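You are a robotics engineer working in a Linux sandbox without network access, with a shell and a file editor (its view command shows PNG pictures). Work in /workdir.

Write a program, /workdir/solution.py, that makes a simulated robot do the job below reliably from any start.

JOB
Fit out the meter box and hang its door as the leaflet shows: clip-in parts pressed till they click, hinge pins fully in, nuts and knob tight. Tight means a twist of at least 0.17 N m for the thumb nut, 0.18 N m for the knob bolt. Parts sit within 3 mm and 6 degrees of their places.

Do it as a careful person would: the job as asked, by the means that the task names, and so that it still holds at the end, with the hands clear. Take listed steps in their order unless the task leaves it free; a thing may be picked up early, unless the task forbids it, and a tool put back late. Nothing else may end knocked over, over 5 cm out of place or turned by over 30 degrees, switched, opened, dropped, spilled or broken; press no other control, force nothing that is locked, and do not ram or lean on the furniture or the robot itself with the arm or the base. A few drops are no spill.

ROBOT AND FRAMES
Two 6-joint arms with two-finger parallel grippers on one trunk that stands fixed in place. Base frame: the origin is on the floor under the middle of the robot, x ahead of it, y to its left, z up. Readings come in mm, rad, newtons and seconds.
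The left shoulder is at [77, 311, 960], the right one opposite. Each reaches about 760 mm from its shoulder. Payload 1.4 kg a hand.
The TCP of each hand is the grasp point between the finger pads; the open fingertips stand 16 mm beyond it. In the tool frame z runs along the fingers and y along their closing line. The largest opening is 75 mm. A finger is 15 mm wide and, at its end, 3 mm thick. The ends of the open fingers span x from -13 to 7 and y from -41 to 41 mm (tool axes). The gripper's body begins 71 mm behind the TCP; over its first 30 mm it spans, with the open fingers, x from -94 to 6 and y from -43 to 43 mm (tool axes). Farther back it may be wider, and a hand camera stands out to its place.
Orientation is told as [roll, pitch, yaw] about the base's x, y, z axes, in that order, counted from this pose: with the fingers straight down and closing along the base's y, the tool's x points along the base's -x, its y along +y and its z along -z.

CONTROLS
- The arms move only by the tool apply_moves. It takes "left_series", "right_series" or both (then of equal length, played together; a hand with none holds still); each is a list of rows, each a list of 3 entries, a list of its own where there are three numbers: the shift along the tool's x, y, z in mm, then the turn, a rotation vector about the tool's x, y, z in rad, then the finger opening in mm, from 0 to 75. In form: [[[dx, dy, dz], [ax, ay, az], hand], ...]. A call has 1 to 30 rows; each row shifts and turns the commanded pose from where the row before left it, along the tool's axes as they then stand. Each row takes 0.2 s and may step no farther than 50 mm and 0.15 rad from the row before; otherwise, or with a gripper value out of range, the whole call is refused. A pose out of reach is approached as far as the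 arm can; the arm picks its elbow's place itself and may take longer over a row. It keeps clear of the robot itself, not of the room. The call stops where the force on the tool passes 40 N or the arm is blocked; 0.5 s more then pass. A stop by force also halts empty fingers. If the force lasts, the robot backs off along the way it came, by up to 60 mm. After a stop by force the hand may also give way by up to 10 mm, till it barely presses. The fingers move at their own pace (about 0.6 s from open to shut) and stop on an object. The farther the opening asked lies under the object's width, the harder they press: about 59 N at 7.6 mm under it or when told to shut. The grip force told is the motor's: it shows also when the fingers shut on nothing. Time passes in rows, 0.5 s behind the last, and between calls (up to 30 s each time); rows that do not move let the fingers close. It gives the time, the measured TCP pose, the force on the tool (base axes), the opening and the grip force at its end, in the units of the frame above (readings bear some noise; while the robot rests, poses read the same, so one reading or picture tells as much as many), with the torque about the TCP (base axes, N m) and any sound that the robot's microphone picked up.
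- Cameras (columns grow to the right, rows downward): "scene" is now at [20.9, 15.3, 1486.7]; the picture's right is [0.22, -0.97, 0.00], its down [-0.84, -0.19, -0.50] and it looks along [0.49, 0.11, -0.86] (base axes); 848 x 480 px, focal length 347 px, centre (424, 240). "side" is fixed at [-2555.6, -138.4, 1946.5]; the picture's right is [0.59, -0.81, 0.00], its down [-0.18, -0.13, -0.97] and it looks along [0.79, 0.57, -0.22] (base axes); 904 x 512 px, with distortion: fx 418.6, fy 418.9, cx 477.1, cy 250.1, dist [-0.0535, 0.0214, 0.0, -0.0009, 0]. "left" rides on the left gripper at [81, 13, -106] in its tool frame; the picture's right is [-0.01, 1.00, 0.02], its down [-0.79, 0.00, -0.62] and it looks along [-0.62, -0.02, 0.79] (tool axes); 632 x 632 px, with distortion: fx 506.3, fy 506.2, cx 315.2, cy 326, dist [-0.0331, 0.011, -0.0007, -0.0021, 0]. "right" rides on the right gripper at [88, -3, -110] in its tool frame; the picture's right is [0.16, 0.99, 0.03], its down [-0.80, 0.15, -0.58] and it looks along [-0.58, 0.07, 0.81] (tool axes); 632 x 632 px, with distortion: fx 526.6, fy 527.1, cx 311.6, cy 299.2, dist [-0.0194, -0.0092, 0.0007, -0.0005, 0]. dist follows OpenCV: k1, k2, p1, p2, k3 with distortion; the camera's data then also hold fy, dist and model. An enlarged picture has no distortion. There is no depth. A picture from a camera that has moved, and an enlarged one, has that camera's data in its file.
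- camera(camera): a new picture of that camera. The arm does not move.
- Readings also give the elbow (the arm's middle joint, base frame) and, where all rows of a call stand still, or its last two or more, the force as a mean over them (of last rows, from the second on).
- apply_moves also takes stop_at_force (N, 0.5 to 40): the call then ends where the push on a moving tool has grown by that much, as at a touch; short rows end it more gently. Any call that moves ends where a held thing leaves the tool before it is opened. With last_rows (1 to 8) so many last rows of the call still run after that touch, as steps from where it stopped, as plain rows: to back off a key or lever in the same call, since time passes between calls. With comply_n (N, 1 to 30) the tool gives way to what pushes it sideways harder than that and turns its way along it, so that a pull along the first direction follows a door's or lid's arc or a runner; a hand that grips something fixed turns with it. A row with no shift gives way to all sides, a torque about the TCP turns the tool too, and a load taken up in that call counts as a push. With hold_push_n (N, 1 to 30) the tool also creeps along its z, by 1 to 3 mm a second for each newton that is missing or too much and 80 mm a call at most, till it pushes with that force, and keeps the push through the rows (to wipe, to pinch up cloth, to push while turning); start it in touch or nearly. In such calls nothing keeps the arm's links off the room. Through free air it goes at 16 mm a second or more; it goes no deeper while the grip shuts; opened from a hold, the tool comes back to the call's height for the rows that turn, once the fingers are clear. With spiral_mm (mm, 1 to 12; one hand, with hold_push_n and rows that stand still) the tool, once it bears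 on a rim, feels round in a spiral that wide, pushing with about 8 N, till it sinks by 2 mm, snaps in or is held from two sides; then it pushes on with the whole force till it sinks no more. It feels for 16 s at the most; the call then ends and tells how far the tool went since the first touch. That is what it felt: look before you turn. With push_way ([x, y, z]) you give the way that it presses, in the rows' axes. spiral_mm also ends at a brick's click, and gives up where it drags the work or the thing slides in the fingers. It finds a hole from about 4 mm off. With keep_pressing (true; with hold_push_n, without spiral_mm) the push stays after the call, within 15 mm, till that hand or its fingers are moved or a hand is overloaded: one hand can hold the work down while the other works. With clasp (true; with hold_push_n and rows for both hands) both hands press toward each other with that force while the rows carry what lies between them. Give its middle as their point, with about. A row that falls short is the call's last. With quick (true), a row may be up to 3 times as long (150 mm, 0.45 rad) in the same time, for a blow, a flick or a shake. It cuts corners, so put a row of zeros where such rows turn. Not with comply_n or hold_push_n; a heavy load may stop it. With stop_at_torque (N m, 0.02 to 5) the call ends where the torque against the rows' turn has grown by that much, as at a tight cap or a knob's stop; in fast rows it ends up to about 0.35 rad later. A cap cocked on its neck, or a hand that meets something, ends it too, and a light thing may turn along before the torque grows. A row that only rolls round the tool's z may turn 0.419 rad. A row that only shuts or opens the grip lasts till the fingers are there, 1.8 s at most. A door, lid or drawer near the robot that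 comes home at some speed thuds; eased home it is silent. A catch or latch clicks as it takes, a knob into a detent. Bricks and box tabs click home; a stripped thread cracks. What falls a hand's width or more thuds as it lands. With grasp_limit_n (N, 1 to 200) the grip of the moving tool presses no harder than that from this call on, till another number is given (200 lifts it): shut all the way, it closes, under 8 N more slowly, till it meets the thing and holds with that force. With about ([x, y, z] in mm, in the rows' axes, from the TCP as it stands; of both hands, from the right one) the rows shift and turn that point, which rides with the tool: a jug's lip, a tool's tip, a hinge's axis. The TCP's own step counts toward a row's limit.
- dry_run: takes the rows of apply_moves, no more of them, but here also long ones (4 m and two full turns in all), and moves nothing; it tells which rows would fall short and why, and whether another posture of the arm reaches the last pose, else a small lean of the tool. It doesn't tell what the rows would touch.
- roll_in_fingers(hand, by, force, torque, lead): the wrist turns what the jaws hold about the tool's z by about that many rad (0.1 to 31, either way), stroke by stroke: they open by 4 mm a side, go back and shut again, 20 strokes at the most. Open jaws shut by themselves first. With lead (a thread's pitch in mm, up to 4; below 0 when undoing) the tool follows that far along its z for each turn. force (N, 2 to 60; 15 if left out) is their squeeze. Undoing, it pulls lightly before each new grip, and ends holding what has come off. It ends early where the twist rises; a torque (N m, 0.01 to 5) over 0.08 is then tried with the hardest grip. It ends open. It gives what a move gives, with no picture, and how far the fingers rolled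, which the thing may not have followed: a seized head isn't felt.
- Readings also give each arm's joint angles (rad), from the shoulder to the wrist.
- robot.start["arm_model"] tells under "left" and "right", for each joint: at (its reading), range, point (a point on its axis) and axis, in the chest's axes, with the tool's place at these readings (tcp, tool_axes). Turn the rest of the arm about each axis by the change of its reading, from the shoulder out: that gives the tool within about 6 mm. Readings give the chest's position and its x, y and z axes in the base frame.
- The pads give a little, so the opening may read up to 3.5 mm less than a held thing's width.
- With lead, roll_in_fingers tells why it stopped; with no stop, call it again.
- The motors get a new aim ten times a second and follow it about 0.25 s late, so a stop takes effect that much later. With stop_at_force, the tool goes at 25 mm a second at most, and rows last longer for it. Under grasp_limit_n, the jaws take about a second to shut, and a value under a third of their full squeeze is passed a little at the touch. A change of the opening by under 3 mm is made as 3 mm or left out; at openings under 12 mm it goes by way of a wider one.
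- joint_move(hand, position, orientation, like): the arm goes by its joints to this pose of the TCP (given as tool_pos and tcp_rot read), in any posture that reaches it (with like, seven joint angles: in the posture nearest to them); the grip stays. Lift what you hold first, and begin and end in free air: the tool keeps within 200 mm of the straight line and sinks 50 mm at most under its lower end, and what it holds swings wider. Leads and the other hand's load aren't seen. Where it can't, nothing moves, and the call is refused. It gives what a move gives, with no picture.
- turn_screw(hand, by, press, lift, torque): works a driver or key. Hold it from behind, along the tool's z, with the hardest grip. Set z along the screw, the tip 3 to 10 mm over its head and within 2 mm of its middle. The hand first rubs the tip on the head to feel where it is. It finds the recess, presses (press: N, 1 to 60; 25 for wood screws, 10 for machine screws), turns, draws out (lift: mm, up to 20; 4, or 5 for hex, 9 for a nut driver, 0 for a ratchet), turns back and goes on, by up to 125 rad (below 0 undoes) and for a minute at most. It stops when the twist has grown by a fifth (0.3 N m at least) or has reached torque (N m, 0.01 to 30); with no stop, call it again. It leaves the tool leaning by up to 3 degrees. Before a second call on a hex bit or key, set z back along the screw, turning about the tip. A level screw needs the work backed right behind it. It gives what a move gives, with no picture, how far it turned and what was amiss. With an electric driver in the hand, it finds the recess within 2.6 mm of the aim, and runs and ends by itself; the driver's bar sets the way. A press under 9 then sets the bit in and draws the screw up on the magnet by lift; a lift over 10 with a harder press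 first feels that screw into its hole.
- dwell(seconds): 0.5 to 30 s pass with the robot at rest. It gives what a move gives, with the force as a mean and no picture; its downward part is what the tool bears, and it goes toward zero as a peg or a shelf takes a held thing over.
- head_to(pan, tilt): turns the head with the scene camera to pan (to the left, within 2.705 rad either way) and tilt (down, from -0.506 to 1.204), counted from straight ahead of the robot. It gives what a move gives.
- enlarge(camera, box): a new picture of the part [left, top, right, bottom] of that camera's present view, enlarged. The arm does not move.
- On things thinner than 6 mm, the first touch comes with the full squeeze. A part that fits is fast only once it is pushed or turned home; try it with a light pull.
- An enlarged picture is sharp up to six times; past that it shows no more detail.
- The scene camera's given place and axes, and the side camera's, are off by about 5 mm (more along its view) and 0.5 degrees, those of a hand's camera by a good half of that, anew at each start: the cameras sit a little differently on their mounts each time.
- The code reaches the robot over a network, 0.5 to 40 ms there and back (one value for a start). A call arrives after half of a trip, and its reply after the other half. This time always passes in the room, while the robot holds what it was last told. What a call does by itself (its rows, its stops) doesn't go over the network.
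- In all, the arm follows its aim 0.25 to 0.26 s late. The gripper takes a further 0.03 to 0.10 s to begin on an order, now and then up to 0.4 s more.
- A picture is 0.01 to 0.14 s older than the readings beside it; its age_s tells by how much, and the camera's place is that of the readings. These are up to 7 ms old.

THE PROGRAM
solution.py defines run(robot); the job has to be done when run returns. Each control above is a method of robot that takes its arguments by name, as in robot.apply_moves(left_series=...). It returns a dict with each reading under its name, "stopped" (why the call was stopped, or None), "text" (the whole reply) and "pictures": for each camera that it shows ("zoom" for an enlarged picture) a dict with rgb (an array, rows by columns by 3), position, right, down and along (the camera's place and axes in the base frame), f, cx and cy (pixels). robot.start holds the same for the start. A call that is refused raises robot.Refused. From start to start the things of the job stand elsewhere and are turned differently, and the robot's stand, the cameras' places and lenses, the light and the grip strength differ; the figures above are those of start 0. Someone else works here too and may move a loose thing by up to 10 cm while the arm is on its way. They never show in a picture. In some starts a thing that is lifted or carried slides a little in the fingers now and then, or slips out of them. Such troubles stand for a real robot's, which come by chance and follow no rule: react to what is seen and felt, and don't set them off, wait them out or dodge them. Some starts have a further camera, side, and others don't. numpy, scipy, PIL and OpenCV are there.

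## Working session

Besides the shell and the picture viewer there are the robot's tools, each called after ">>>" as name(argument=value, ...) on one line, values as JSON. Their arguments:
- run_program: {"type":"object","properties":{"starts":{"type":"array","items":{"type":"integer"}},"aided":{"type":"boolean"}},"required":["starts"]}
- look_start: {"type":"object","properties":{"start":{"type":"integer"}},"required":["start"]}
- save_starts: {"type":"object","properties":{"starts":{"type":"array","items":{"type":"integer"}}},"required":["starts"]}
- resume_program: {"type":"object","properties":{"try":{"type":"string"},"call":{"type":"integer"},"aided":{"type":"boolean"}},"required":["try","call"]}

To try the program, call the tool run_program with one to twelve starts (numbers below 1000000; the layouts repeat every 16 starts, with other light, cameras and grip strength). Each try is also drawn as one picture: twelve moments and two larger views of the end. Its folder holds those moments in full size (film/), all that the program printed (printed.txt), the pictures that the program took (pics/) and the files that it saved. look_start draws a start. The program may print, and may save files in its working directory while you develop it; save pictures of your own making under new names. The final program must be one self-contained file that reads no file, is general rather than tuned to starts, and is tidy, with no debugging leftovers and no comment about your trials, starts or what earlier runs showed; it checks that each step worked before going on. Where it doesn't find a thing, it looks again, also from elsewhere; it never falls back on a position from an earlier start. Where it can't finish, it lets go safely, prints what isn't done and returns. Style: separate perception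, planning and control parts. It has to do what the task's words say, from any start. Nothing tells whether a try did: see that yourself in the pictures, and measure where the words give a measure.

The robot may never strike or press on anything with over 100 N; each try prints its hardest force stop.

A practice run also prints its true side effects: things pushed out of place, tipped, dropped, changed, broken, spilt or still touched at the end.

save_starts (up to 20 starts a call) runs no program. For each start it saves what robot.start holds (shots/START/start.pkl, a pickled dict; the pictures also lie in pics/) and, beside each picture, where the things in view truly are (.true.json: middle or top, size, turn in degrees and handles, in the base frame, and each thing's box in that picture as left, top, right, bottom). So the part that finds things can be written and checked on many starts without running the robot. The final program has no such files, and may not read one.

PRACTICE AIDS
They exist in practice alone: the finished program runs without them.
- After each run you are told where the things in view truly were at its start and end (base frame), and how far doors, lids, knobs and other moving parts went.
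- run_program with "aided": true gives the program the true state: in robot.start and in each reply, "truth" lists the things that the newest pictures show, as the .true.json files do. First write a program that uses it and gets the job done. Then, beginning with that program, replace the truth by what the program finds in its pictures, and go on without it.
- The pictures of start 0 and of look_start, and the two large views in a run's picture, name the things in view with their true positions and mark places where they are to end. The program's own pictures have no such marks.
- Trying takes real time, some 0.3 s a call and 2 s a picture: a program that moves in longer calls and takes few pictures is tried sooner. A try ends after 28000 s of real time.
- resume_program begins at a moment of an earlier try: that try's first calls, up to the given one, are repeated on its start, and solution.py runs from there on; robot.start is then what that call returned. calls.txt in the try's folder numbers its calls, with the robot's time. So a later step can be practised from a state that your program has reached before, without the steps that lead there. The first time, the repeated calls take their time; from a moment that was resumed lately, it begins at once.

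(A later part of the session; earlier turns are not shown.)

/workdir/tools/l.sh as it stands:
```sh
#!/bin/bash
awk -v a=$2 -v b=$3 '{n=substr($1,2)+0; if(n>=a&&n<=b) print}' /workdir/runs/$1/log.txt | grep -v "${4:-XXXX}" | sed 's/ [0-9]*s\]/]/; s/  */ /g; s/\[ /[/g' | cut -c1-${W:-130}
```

```bash
cd /workdir && W=100 tools/l.sh 057_start75 826 1400 'sight \|home\|SAVED\|run:\|jig \|survey\| part \|push 1[68]\|push 6\|push 2' | head -150
```

```text
[835] load 0.64 n105 [0.4 -1. -0.8] [-0.4 -0.4 -0.2] w 9.4 near 0.63
[835] pick fuse carrier left 10.4 reads 9.4 lean 17 grip 50.9 tip [0. -1.7 20.6] plan [0. -0.5 20.7]
[837] load 0.49 n106 [0.5 0. -0.5] [-0.3 0.5 0.4] w 9.4 near 0.49
[837] off [-2.1 2.1 19.3] [-0.3 -0.1 0.8] lean 14
[837] SPOILT 1
[839] load 0.42 n107 [-1.8 -0.2 4.3] [-0.7 14. 0.3] w 9.4 near 0.40
[839] off [1.1 -0.2 15.2] [-0.7 0.1 -0.3] lean 19
[841] load 0.59 n92 [-3. -0.1 1.6] [-0.2 -4.9 0.3] w 9.4 near 0.48
[841] off [-0.7 -2.2 5.3] [-0.6 0. 0.5] lean 20
[841] misfit 5.5 [0.7 2.1]
[842] push 10 [-1.7 0.3 6.5] [2.2, 0.1, 12.2]
[846] load 0.55 n92 [-1.2 0.1 2.6] [-0.4 1.8 0.2] w 9.4 near 0.50
[846] off [-0.1 2.1 3. ] [0.6 -0.2 0. ] lean 21
[846] misfit 3.2 [0.2 -2. ]
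[848] load 0.48 n105 [-1.6 0.1 1.9] [-0.2 2.2 0.1] w 9.4 near 0.44
[848] off [-0.4 -3.7 11.9] [-1.1 0.2 -0.1] lean 19
[850] load 0.53 n91 [-1.5 -0. 1.6] [-0.2 1.5 -0.1] w 9.4 near 0.51
[850] off [-0.1 -1.1 3. ] [-0.3 0.7 -0.2] lean 20
[850] misfit 3.2 [-0.1 1. ]
[851] push 10 [-0.3 1.3 3.9] [2.3, -0.8, 10.8]
[855] load 0.52 n89 [-1.4 0.1 1.5] [-0.2 1.5 -0. ] w 9.4 near 0.49
[855] off [-0.1 -1.1 3.1] [-0.6 0. 0.1] lean 20
[855] misfit 3.3 [0. 0.9]
[862] push 12 [-0.7 -0. 4.9] [-0.6, -0.3, 16.4]
[866] push 32 [-3.9 1.9 1.6] [-1.0, 0.6, 36.5]
[867] push 35 [-3.7 2.7 2.2] [0.3, 0.4, 39.0]
[869] TROUBLE the fuse carrier does not click
[890] recheck fuse carrier [540. 122. 803.] 0.45 0.44 n195 [1.3 -1.5 0. ] [-5.5 0. -0.2]
[890] find fuse carrier [(0.45, array([540., 122., 803.]))]
[890] find fuse carrier [(0.45, array([540., 122., 803.]))]
[907] TROUBLE the fingers shut to 34.6 mm on the 28.3 mm of the fuse carrier
[929] recheck fuse carrier [544. 113. 803.] 0.4 0.43 n228 [-0.9 -3.9 -0.1] [-8.1 0.6 -0.2]
[929] find fuse carrier [(0.4, array([544., 113., 803.]))]
[929] find fuse carrier [(0.4, array([544., 113., 803.]))]
[947] load 0.53 n191 [0.1 0.5 2.6] [6.5 0.6 -0.9] w 27.8 near 0.53
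[947] pick fuse carrier left 28.3 reads 27.8 lean 31 grip 50.6 tip [1.3 -0.1 20.2] plan [0. 0. 22.6]
[949] load 0.60 n193 [0. 1.2 0.7] [4.4 0. -0.2] w 27.8 near 0.56
[949] off [-2.9 -2.7 18.2] [-0.4 4.4 -0.1] lean 32
[951] load 0.63 n193 [-0.1 1. 0.4] [-1.3 -0.1 -0.1] w 27.8 near 0.61
[951] off [-0.4 0.1 18. ] [0.3 -0.2 0. ] lean 37
[953] load 0.54 n162 [0.3 1.9 0.6] [-2.1 -0.3 -0. ] w 27.8 near 0.52
[953] off [0.8 -0.6 4.7] [-0.2 -0.1 -0.2] lean 37
[953] misfit 4.7 [-0.7 0.6]
[954] push 10 [0.5 0.5 3.3] [2.0, 0.5, 13.2]
[956] NOTE heard: snap
[960] CHECKPOINT fuse carrier 226s real 20s cpu
[969] load 0.67 n107 [-0.2 -0.8 -0.9] [-1.8 0. 0.2] w 9.6 near 0.64
[969] pick fuse carrier left 10.4 reads 9.6 lean 23 grip 51.0 tip [0.1 -0.4 21.9] plan [0. 0. 22.6]
[971] load 0.58 n106 [-0.4 -0.2 -0.7] [0.2 -3.7 0. ] w 9.4 near 0.59
[971] off [-2.1 0.8 17.3] [2.1 0.3 0.2] lean 25
[971] SPOILT -1
[973] load 0.64 n106 [2. -0. -2.] [0.3 -5.6 0. ] w 9.4 near 0.51
[973] off [-0.3 1.1 13.8] [0.4 0.1 -0.1] lean 28
[975] load 0.56 n115 [2. -0.1 -3.6] [-0.3 8.7 -0.2] w 9.4 near 0.46
[975] off [1. 1.3 9.1] [0.7 -0.3 -0. ] lean 28
[975] misfit 9.4 [0.9 1.1]
[977] load 0.55 n116 [1.2 0. -3.4] [-0.4 6.5 -0.1] w 9.4 near 0.47
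[977] off [-0.9 -5.2 10.3] [-0.8 0.1 -0.2] lean 26
[979] load 0.55 n112 [0.1 0. -1.4] [-0.2 2.3 0. ] w 9.4 near 0.49
[979] off [-1. 0.8 9. ] [0.6 -0.1 -0. ] lean 27
[979] misfit 9.2 [-1. 0.7]
[981] load 0.62 n105 [2. 0. -1.5] [0.3 -5.5 0. ] w 9.4 near 0.48
[981] off [0.4 -2.9 13.9] [-0.2 0.2 0.1] lean 26
[983] load 0.60 n90 [1.7 -0.1 -1.3] [0.2 -2.4 -0.1] w 9.4 near 0.50
[983] off [-0.1 -3.5 5.8] [-0.3 -0.4 -0.1] lean 26
[983] misfit 6.0 [-0.2 -3.4]
[984] push 10 [-2.7 -0.9 5.9] [-4.6, 0.7, 13.5]
[985] NOTE heard: snap
[989] CHECKPOINT fuse carrier 299s real 23s cpu
[1013] load 0.60 n105 [0.8 -0.1 -0. ] [0. 0.6 -0.1] w 9.4 near 0.60
[1013] pick fuse carrier left 10.4 reads 9.4 lean 31 grip 51.3 tip [0.1 -0.5 21.9] plan [0. 0. 22.6]
[1015] load 0.60 n107 [-0.9 -0. 0.3] [0.1 -2.2 0. ] w 9.4 near 0.61
[1015] off [-1.4 0.1 16.3] [1.5 0.1 -0. ] lean 31
[1015] SPOILT -1
[1017] load 0.63 n107 [2.4 -0. -1.7] [0.4 -2.4 -0.1] w 9.4 near 0.53
[1017] off [0.5 -1.2 12.4] [-0.3 0.5 -0.3] lean 34
[1019] load 0.60 n97 [1.6 -0. -1.4] [-0. -2.3 0.1] w 9.4 near 0.52
[1019] off [0.5 -1.3 7.7] [0.1 -0.2 -0.2] lean 34
[1019] misfit 7.8 [-0.4 1.4]
[1021] load 0.62 n107 [2.7 -0. -1.4] [0.4 -3.2 0.1] w 9.4 near 0.55
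[1021] off [1.1 -1.9 14.1] [-0.6 -0.3 -0.3] lean 33
[1023] load 0.61 n106 [2. 0.1 -1. ] [-0.1 -1.6 0.1] w 9.4 near 0.57
[1023] off [-1.1 1.3 9.3] [-0.2 0.2 -0.2] lean 34
[1023] misfit 9.3 [1.1 -1.4]
[1025] load 0.54 n112 [-1.7 -0.1 0.3] [-0.3 0.5 0.3] w 9.4 near 0.50
[1025] off [-2.4 -1.9 9.3] [-0.6 0.8 0.3] lean 34
[1027] load 0.55 n113 [-0.8 0. 0.1] [0. 0.1 -0.1] w 9.4 near 0.54
[1027] off [1.6 -0.3 8.6] [0. -0. -0.5] lean 34
[1027] misfit 8.6 [-1.6 0.3]
[1029] load 0.59 n121 [-0.8 -0. -1.1] [-0.5 8.2 0.2] w 9.4 near 0.56
[1029] off [-2.1 -1.8 10.6] [-0.8 -0. 0.3] lean 33
[1031] load 0.65 n107 [2.6 0.1 -1. ] [0.3 -2.2 -0.2] w 9.4 near 0.56
[1031] off [-0.2 2.4 8.9] [0.7 0.6 -0.2] lean 34
[1031] misfit 9.3 [-0. -2.2]
[1033] load 0.49 n113 [-0.9 -0.1 0.1] [0. 0.5 0.1] w 9.4 near 0.52
[1033] off [-2.3 -1.7 9.2] [-0.6 0.7 0.3] lean 33
[1035] load 0.55 n94 [2. 0. -0.9] [0. -1.9 -0.2] w 9.4 near 0.48
[1035] off [-0.3 -3.4 6.1] [-0.8 0.1 -0.5] lean 33
[1035] misfit 6.3 [0.2 3.2]
[1036] push 10 [-2.3 0.1 6.2] [-3.1, -0.3, 13.7]
[1037] NOTE heard: snap
[1041] CHECKPOINT fuse carrier 402s real 26s cpu
[1052] load 0.51 n142 [-0.1 -0.2 -0. ] [0.3 0.2 -0.2] w 10.1 near 0.51
[1052] pick neutral link left 10.6 reads 10.1 lean 30 grip 50.7 tip [-0.8 -0.1 12.7] plan [0. 0. 12.
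[1054] load 0.37 n143 [-0. 0. -0.4] [-1.9 0.2 -0. ] w 10.1 near 0.37
[1054] off [-2.5 1.6 19.1] [-0. -1.3 0.1] lean 31
[1054] SPOILT 1
[1056] load 0.43 n145 [0.3 1.1 1.8] [1.1 -0.1 -0.1] w 10.1 near 0.39
[1056] off [-0.6 -2.3 9.7] [-0.2 0.1 -0.1] lean 25
[1058] load 0.41 n146 [-0.3 2.9 2.2] [5.2 0.2 0.1] w 10.1 near 0.37
[1058] off [-0.7 -0.6 2.9] [-0.2 0.1 0.5] lean 25
[1058] misfit 3.0 [0.7 0.5]
[1059] push 10 [-0. 0.8 3.9] [0.7, -0.1, 12.6]
[1063] load 0.39 n140 [-0.1 -0.4 1.6] [6.6 -0.1 0.1] w 10.1 near 0.35
[1063] off [-0.5 -0.3 1.7] [-0.2 0.2 0.3] lean 25
[1063] misfit 1.8 [0.4 0.3]
[1065] load 0.40 n143 [-0.1 -0.2 1. ] [3.6 -0.1 0.1] w 10.1 near 0.34
[1065] off [-0.2 -1.6 11.6] [-0.1 0.4 0.3] lean 25
[1067] load 0.40 n143 [-0.3 0.9 2. ] [7. -0. 0.2] w 10.1 near 0.35
[1067] off [-0.8 -0.3 2.5] [0. 0.6 -0.1] lean 26
[1067] misfit 2.7 [0.7 0.3]
[1068] push 10 [0.2 0.1 3.2] [0.2, -0.3, 12.9]
[1072] load 0.37 n135 [-0. -0.1 -0. ] [5.9 -0.1 -0.1] w 10.1 near 0.32
[1072] off [-0.3 -0.4 2.4] [-0.1 0.4 0. ] lean 26
[1072] misfit 2.5 [0.2 0.4]
[1081] push 12 [-0.2 -0. 2.8] [0.8, 0.0, 17.5]
[1085] push 32 [-3.6 1.7 -0.8] [0.3, -1.2, 30.9]
[1086] push 35 [-3.1 2.7 -0.3] [-3.1, 0.1, 36.0]
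[1088] TROUBLE the neutral link does not click
[1129] load 0.57 n175 [-0.3 1.2 4.6] [3.4 0.6 0.5] w 10.6 near 0.53
[1129] pick neutral link left 10.6 reads 10.6 lean 4 grip 51.4 tip [-0.6 -0. 12.2] plan [0. 0. 10.8]
[1131] load 0.51 n175 [-0. 2.1 2.6] [1.6 -0.2 -0.1] w 10.6 near 0.51
[1131] off [-1.3 0.5 17.5] [0.4 0.2 0.1] lean 2
[1133] load 0.55 n176 [-0. 2. 2.5] [2.4 0.1 0.1] w 10.6 near 0.55
[1133] off [0.1 -0.6 11. ] [0.1 -0.1 -0.1] lean 2
[1135] load 0.60 n165 [-0. -0.2 -0.3] [-0.1 -0.6 -0. ] w 10.6 near 0.59
[1135] off [-1. -0.9 1.9] [-0.3 -0. 0.3] lean 2
[1135] misfit 2.0 [1.1 0.9]
[1136] push 10 [-1.8 -0.4 2.4] [-1.9, 1.1, 10.9]
[1140] load 0.52 n133 [0.1 -0.2 0. ] [1.3 -0.5 0.1] w 10.3 near 0.50
[1140] off [-0.7 -1. 1.1] [0. 0.8 0.1] lean 2
[1140] misfit 1.4 [0.6 1. ]
[1142] load 0.46 n146 [-0. 1.9 2.1] [1.9 -0.3 0.3] w 10.3 near 0.49
[1142] off [-2.2 -1.2 8.1] [-0.4 0.5 0.3] lean 3
[1144] load 0.47 n137 [0. 1.8 1.9] [1.1 -0.2 0.4] w 10.3 near 0.54
[1144] off [0.4 -1.5 1.4] [-0.4 0.1 -0.1] lean 3
[1144] misfit 1.5 [-0.4 1.4]
[1145] push 10 [-1.2 -0.4 1.6] [1.7, -1.9, 9.0]
[1149] load 0.57 n134 [-0. -0.3 -0.4] [1.2 -0.4 0. ] w 10.3 near 0.55
[1149] off [0.5 -1.2 1.3] [-0.1 0.4 0.3] lean 3
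```

```bash
cd /workdir && ls && wc -l src/*.py && cat mk.sh
```

```text
bak
data
exp
mk.sh
pics
runs
shots
solution.py
src
start0
tools
   230 src/a_geometry.py
   264 src/b_solids.py
   239 src/c_models.py
   275 src/d_fitting.py
   240 src/e_recognise.py
   113 src/f_calibration.py
   301 src/f_world.py
   376 src/g_planning.py
   189 src/h_control.py
   330 src/i_handling.py
   277 src/j_job.py
  2834 total
#!/bin/bash
cd /workdir; cat src/*.py ${@/#/exp/} > solution.py; python3 -c "exec(compile(open('solution.py').read(),'solution.py','exec'))"
```

```bash
cd /workdir && cat src/j_job.py
```

```text
# ======================================================================================
# Control, part 3: fitting the parts, in the leaflet's order.
# ======================================================================================

Step = collections.namedtuple("Step", "kind fastening seat rim inside turn", defaults=[np.eye(3)])
PANEL = np.array([0, 27.5, RAIL_TOP])
STEPS = (  # A part that is off centre is stopped at `rim` over its seat; one that has entered is lower than `inside`.
    *(Step(CABLE_GROMMET, "clip", (*at, -3.2), 5.5, 3.8) for at in CABLE_HOLES),
    Step(EARTH_GROMMET, "clip", (*EARTH_HOLE, -3.2), 5.5, 3.8),
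    Step(FUSE_BOARD, "rest", PANEL, 14.2, 11.0),
    *(Step(NUT, "thread", (*at, RAIL_TOP + 4.1), 11.0, 8.2) for at in STUDS),
    *(Step(CARRIER, "clip", PANEL + (*at, BASE_FLOOR), 8.3, 6.8) for at in FUSE_BASES),
    Step(LINK, "clip", PANEL + (*LINK_FRAME, 4.1), 5.0, 3.3),
    Step(SWITCH, "clip", PANEL + (*SWITCH_FRAME, 4.1), 5.0, 3.3),
    Step(METER, "clip", PANEL + (*METER_FRAME, 4.1), 5.0, 3.3),
    Step(COVER, "clip", PANEL + (*METER_FRAME, 4.1) + (0, -31.45, 7.9), 10.3, 7.0),
    Step(DOOR, "rest", (0, 0, 49.0), 11.0, 8.0),
    *(Step(PIN, "slide", (side * (HINGE_END - 43.5), HINGE_Y, HINGE_Z), 43.5, 39.5, rot(side * Y * math.pi / 2))
      for side in (-1, 1)),
    Step(KNOB, "thread", (*KNOB_HOLE, 48.5), 13.0, 8.0),
    Step(WINDOW, "clip", (*CUT_OUT, 58.5), 4.0, 2.8))
KNOB_TO_RACK = Step(KNOB, "rest", KNOB_IN_RACK[:3, 3], 14.0, 9.0, KNOB_IN_RACK[:3, :3])
PITCH, SNUG, TIGHT, VERY_TIGHT = 1.0, 0.14, 0.24, 0.34


class Fitter(Handler):
    def persist(self, action, *arguments):
        """Carries out an action; after trouble, frees the hands, looks the bench over and tries again."""
        trouble = self.latest_pick = None
        for _ in range(12):
            try:
                if trouble:
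                    self.recover()
                return action(*arguments)
            except Exception as error:
                trouble = error
        raise Trouble(str(trouble))

    def recover(self):
        if self.latest_pick:
            (part, grasp), self.latest_pick = self.latest_pick, None
            part.failed_grasps.append(grasp)
        for arm in self.arms.values():
            self.get_clear(arm)
        self.look_round()

    def look_round(self):
        self.park()
        self.world.track_jig(6.0)
        self.world.survey()
        self.search()

    def draw_near(self):
        """Makes the parts safe on the board and draws it to where the arms reach well into the box."""
        world, tended = self.world, []
        while part := next((part for part in self.strays() if tended.count(part) < 2), None):
            tended.append(part)
            with contextlib.suppress(Trouble):
                self.persist(self.secure, part)
            if not self.strays():
                self.persist(self.look_round)
        offset = np.clip(world.home.pose[0, 3] - WORKING_DISTANCE, 0, LONGEST_PULL)
        with contextlib.suppress(Trouble):
            self.persist(lambda: self.slide_jig(offset, 25, may_pull=True))
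        self.persist(self.look_round)

    def secure(self, part):
        if part not in self.strays():
            return
        if part.kind is KNOB:
            self.bed_down(*self.fetch(part, KNOB_TO_RACK), KNOB_TO_RACK)
        else:
            self.put_on_board(part)

    def carry_out(self, step):
        part = next((part for part in self.world.parts if part.fitted is step), None) or self.fit(step)
        if step.fastening == "thread":
            self.tighten(part, step)

    def clear_up(self):
        """Frees the hands and slides the board back to where it stood, taking new aim half way."""
        self.persist(self.recover)
        self.persist(self.slide_jig, gap(self.world.box.pose, self.world.home.pose)[0] / 2, 40)
        self.persist(self.slide_jig, 8, 12)

    def fetch(self, part, step):
        box = self.world.box
        seat = pose(np.multiply(step.seat, box.scale), step.turn)
        return self.bring(part, [seat], (step.rim * box.scale + 18) * box.pose[:3, :3] @ step.turn[:, 2])

    def fit(self, step):
        """Brings a part to its seat and presses it in, or sets it on its thread. Gives the part."""
        parts = [part for part in self.world.parts if part.kind is step.kind and part.body and not part.fitted]
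        if not parts:
            raise Trouble(f"no {step.kind.name} is to be seen")
        seat = self.world.box.place(pose(step.seat, step.turn))
        part = min(parts, key=lambda part: gap(part.body.pose, seat)[0])
        try:
            arm, place = self.fetch(part, step)
        except Stuck:
            if step.fastening != "thread" or gap(part.body.pose, seat)[0] > step.rim:
                raise
            part.fitted, part.body = step, part.body.at(lifted(seat, step.inside / 2))
            return part
        try:
            {"clip": self.clip_in, "thread": self.start_thread}.get(step.fastening, self.bed_down)(arm, place, step)
        except Trouble:
            if step.fastening == "clip" and arm.clicked:
                part.fitted, part.body = step, Body(part.kind.shape, place, self.world.box.scale)
            elif step.fastening == "slide" and arm.part:
                arm.glide(lifted(place @ inverse(arm.load.pose), step.rim + 8, place[:3, 2]))
            raise
        part.fitted = step
        return part

    def misfit(self, arm, place, margin=0.2):
        """Looks how far the load still stands out of its seat, at its worst corner, and its shift across it."""
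        self.check(arm, place, margin=margin)
        held, seated = arm.held, arm.load.at(place)
        height = float(((held.corners - seated.corners) @ place[:3, 2]).max())
        return height, (held.middle - seated.middle) @ place[:3, :3] * [1, 1, 0]

    def offers(self, arm, place, step):
        """Offers the load to its seat with a light push, again and again. Yields if it is in, or nearly so."""
        axis, rim = place[:3, 2], step.rim * self.world.box.scale
        mouth = lifted(place, rim, axis)
        tool = mouth @ inverse(arm.load.pose)
        if self.space().blindness(arm.hand, lifted([tool], 10), mouth[:3, 3] + 10 * Z)[0] > 0.5:
            self.hover(arm, lifted(mouth, 18, axis), 27)
        self.hover(arm, mouth, 18, axis)
        sight, tries = unit(apply(inverse(mouth) @ arm.tool, arm.chain.camera)), []
        blur, capture = (3 * unit(sight * [1, 1, 0]), 2.0) if step.fastening == "slide" else (2 * sight, 1.2)
        for attempt in range(14):
            aim = next_aim(tries, blur, capture)
            arm.glide(mouth @ pose(aim + 7 * Z) @ inverse(arm.load.pose))
            self.check(arm, place, margin=0.2 if attempt < 3 else 0.1)
            tool = mouth @ pose(aim) @ inverse(arm.load.pose)
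            if step.fastening == "slide":
                arm.home_in(lifted(tool, 1.0, axis), 1.6, 0.6 * axis)
            path, push = arm.line(tool, speed=12), -(3 + 0.3 * attempt) * axis
            arm.follow(path + arm.line(lifted(tool, -min(rim / 2, 6), axis), push, place[:3, 3], start=path[-1]))
            height, aside = self.misfit(arm, place)
            tries.append((aim, aside))
            yield (height < step.inside * self.world.box.scale and norm(aside) < 5.5,
                   height < step.rim and norm(aside) < 1.0 + 0.3 * attempt)
        raise Trouble(f"the {step.kind.name} does not enter its seat")

    def press(self, arm, tool, axis, point, forces):
        """Presses harder and harder, till something is heard to snap in, and eases off to a light push."""
        for force in forces:
            if not arm.clicked:
                arm.glide(tool, -force * axis, point)
        arm.glide(tool, -6 * axis, point)

    def clip_in(self, arm, place, step):
        """Presses the load till it clicks: as it is held, and if that fails twice, with the fingertips on its top."""
        part, axis, opening, failures = arm.part, place[:3, 2], arm.width - 10 if arm.width > 27 else 0, 0
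        for entered, nearly in self.offers(arm, place, step):
            tool = place @ inverse(arm.load.pose)
            if entered or nearly or arm.clicked:
                self.press(arm, tool, axis, place[:3, 3], (10, 16, 22))
                if not arm.clicked:
                    height, aside = self.misfit(arm, place, 0.05)
                    failures += height < step.inside and norm(aside) < 2.2
                if arm.clicked or failures == 2:
                    break
        self.release(arm, place)
        if not arm.clicked:
            tool, point = pressing_pose(part.body, tool, opening)
            arm.set_fingers(opening)
            arm.home_in(lifted(tool, 4, axis), 2.0, axis)
            arm.glide(lifted(tool, 1, axis), -3 * axis, point)
            self.press(arm, tool, axis, point, (12, 18, 24, 28, 32, 35))
            arm.glide(lifted(tool, 14, axis))
        if not arm.clicked:
            raise Trouble(f"the {part.kind.name} does not click")

    def start_thread(self, arm, place, step):
        if any(entered for entered, _ in self.offers(arm, place, step)):
            self.release(arm, lifted(place, (arm.held.pose - place)[2, 3]))

    def bed_down(self, arm, place, step):
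        """Pushes a part that only rests or slides in its seat all the way in, lets go of it and looks at it."""
        part, axis = arm.part, place[:3, 2]
        for entered, _ in self.offers(arm, place, step):
            for force in (6, 9, 12) if entered else ():
                arm.glide(place @ inverse(arm.load.pose), -(arm.weight + force) * axis, place[:3, 3], speed=20)
                height, aside = self.misfit(arm, place)
                home = height < (2.5 if part.kind.large else force / 6)
                if norm(aside) > 5.5 or home and step.fastening == "slide" and self.play(arm, place) > 5:
                    break
                if home:
                    arm.glide(place @ inverse(arm.load.pose), -arm.weight * Z - axis, place[:3, 3])
                    self.release(arm, place)
                    return self.inspect(arm, part, place, 2.0)

    def play(self, arm, place):
        """Feels how far a pin can be moved across its bore: one that has slid along the hinge's outside is free."""
        axis, tool = place[:3, 2], arm.tool
        way, ends = unit(cross(axis, tool[:3, 1])), []
        for shift in (8, -8):
            arm.glide(shifted(tool, shift * way + 3 * axis))
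            ends.append(apply(arm.tool, PAD_MIDDLE) @ way)
        path = arm.line(tool)
        arm.follow(path + arm.line(tool, -6 * axis, place[:3, 3], start=path[-1]))
        return ends[0] - ends[1]

    def inspect(self, arm, part, place, tolerance):
        """Looks whether a part is in its seat and stands out by no more than a tolerance."""
        view, axis = self.world.hand_view(arm), place[:3, 2]
        if self.world.sight(arm, view, place[:3, 3]) and self.world.sight_depth(view, part, axis) is False:
            part.fitted = None
            raise Trouble(f"the {part.kind.name} is not seen in its seat")
        if (part.body.pose - place)[:3, 3] @ axis > tolerance:
            raise Trouble(f"the {part.kind.name} stands out of its seat")

    def tighten(self, part, step):
        """Screws a nut or bolt down, stroke by stroke, till it is tight."""
        world, place = self.world, self.world.box.place(pose(step.seat))
        axis, plan = place[:3, 3], turning_stroke(part.kind, world.box.scale, place, self.space(part))
        if not plan:
            raise Trouble(f"no hand can turn the {part.kind.name}")
        arm, stroke, width = self.call_up(plan[0]), plan[1], plan[2]
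        arm.opening, twists = width + STROKE_PLAY, [0.0]
        self.travel(arm, lifted(stroke[0], part.body.pose[2, 3] - axis[2] + 22))
        part.fitted = None
        self.inspect(arm, part, place, step.inside)
        part.fitted, height, index = step, part.body.pose[2, 3] - axis[2], 0
        while twists[-1] < VERY_TIGHT and sum(twist > TIGHT for twist in twists[-6:]) < 3:
            tools = lifted(stroke, max(height, 0))
            if height < -4 * PITCH:
                part.fitted = None
                raise Trouble(f"the {part.kind.name} does not come tight")
            if index == len(stroke) - 1:
                arm.set_fingers(width + STROKE_PLAY)
                arm.follow(arm.arc(tools[-1], axis, index * STROKE_STEP))
                arm.get_in_step()
                index = 0
                world.sight(arm, world.hand_view(arm), axis)
            elif twists[-1] > TIGHT:
                arm.set_fingers(width + STROKE_PLAY)
            if arm.opening:
                arm.home_in(tools[index], 1.8)
                arm.set_fingers(0)
                if not -4.5 < arm.width - width < 3:
                    raise Trouble(f"the fingers missed the {part.kind.name}")
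            steps = min(2 if max(twists[-3:]) > SNUG else 6 if height < 1.5 * PITCH else 12, len(stroke) - 1 - index)
            arm.follow(arm.arc(tools[index], axis, -steps * STROKE_STEP, -1.5 * Z))
            index, height = index + steps, height - PITCH * steps * STROKE_STEP / (2 * math.pi)
            part.body = part.body.at(lifted(place, max(height, 0)))
            twists.append(arm.twist)
        arm.set_fingers(width + STROKE_PLAY)
        arm.glide(lifted(tools[index], 15))
        arm.rise(12)
        self.inspect(arm, part, place, 2.0)
        part.body = part.body.at(place)


def run(robot):
    fitter, left_to_do = Fitter(robot), list(STEPS)
    try:
        fitter.get_bearings()
        fitter.persist(fitter.search)
        fitter.draw_near()
        while left_to_do:
            fitter.persist(fitter.carry_out, left_to_do[0])
            del left_to_do[0]
        print("All parts are fitted.")
    except Exception as trouble:
        print(f"Stopped because {trouble}. Not done: {', '.join(step.kind.name for step in left_to_do)}.")
    try:
        if fitter.world.home:
            fitter.clear_up()
    except Trouble as trouble:
        print(f"The board is not back in its place: {trouble}.")
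```

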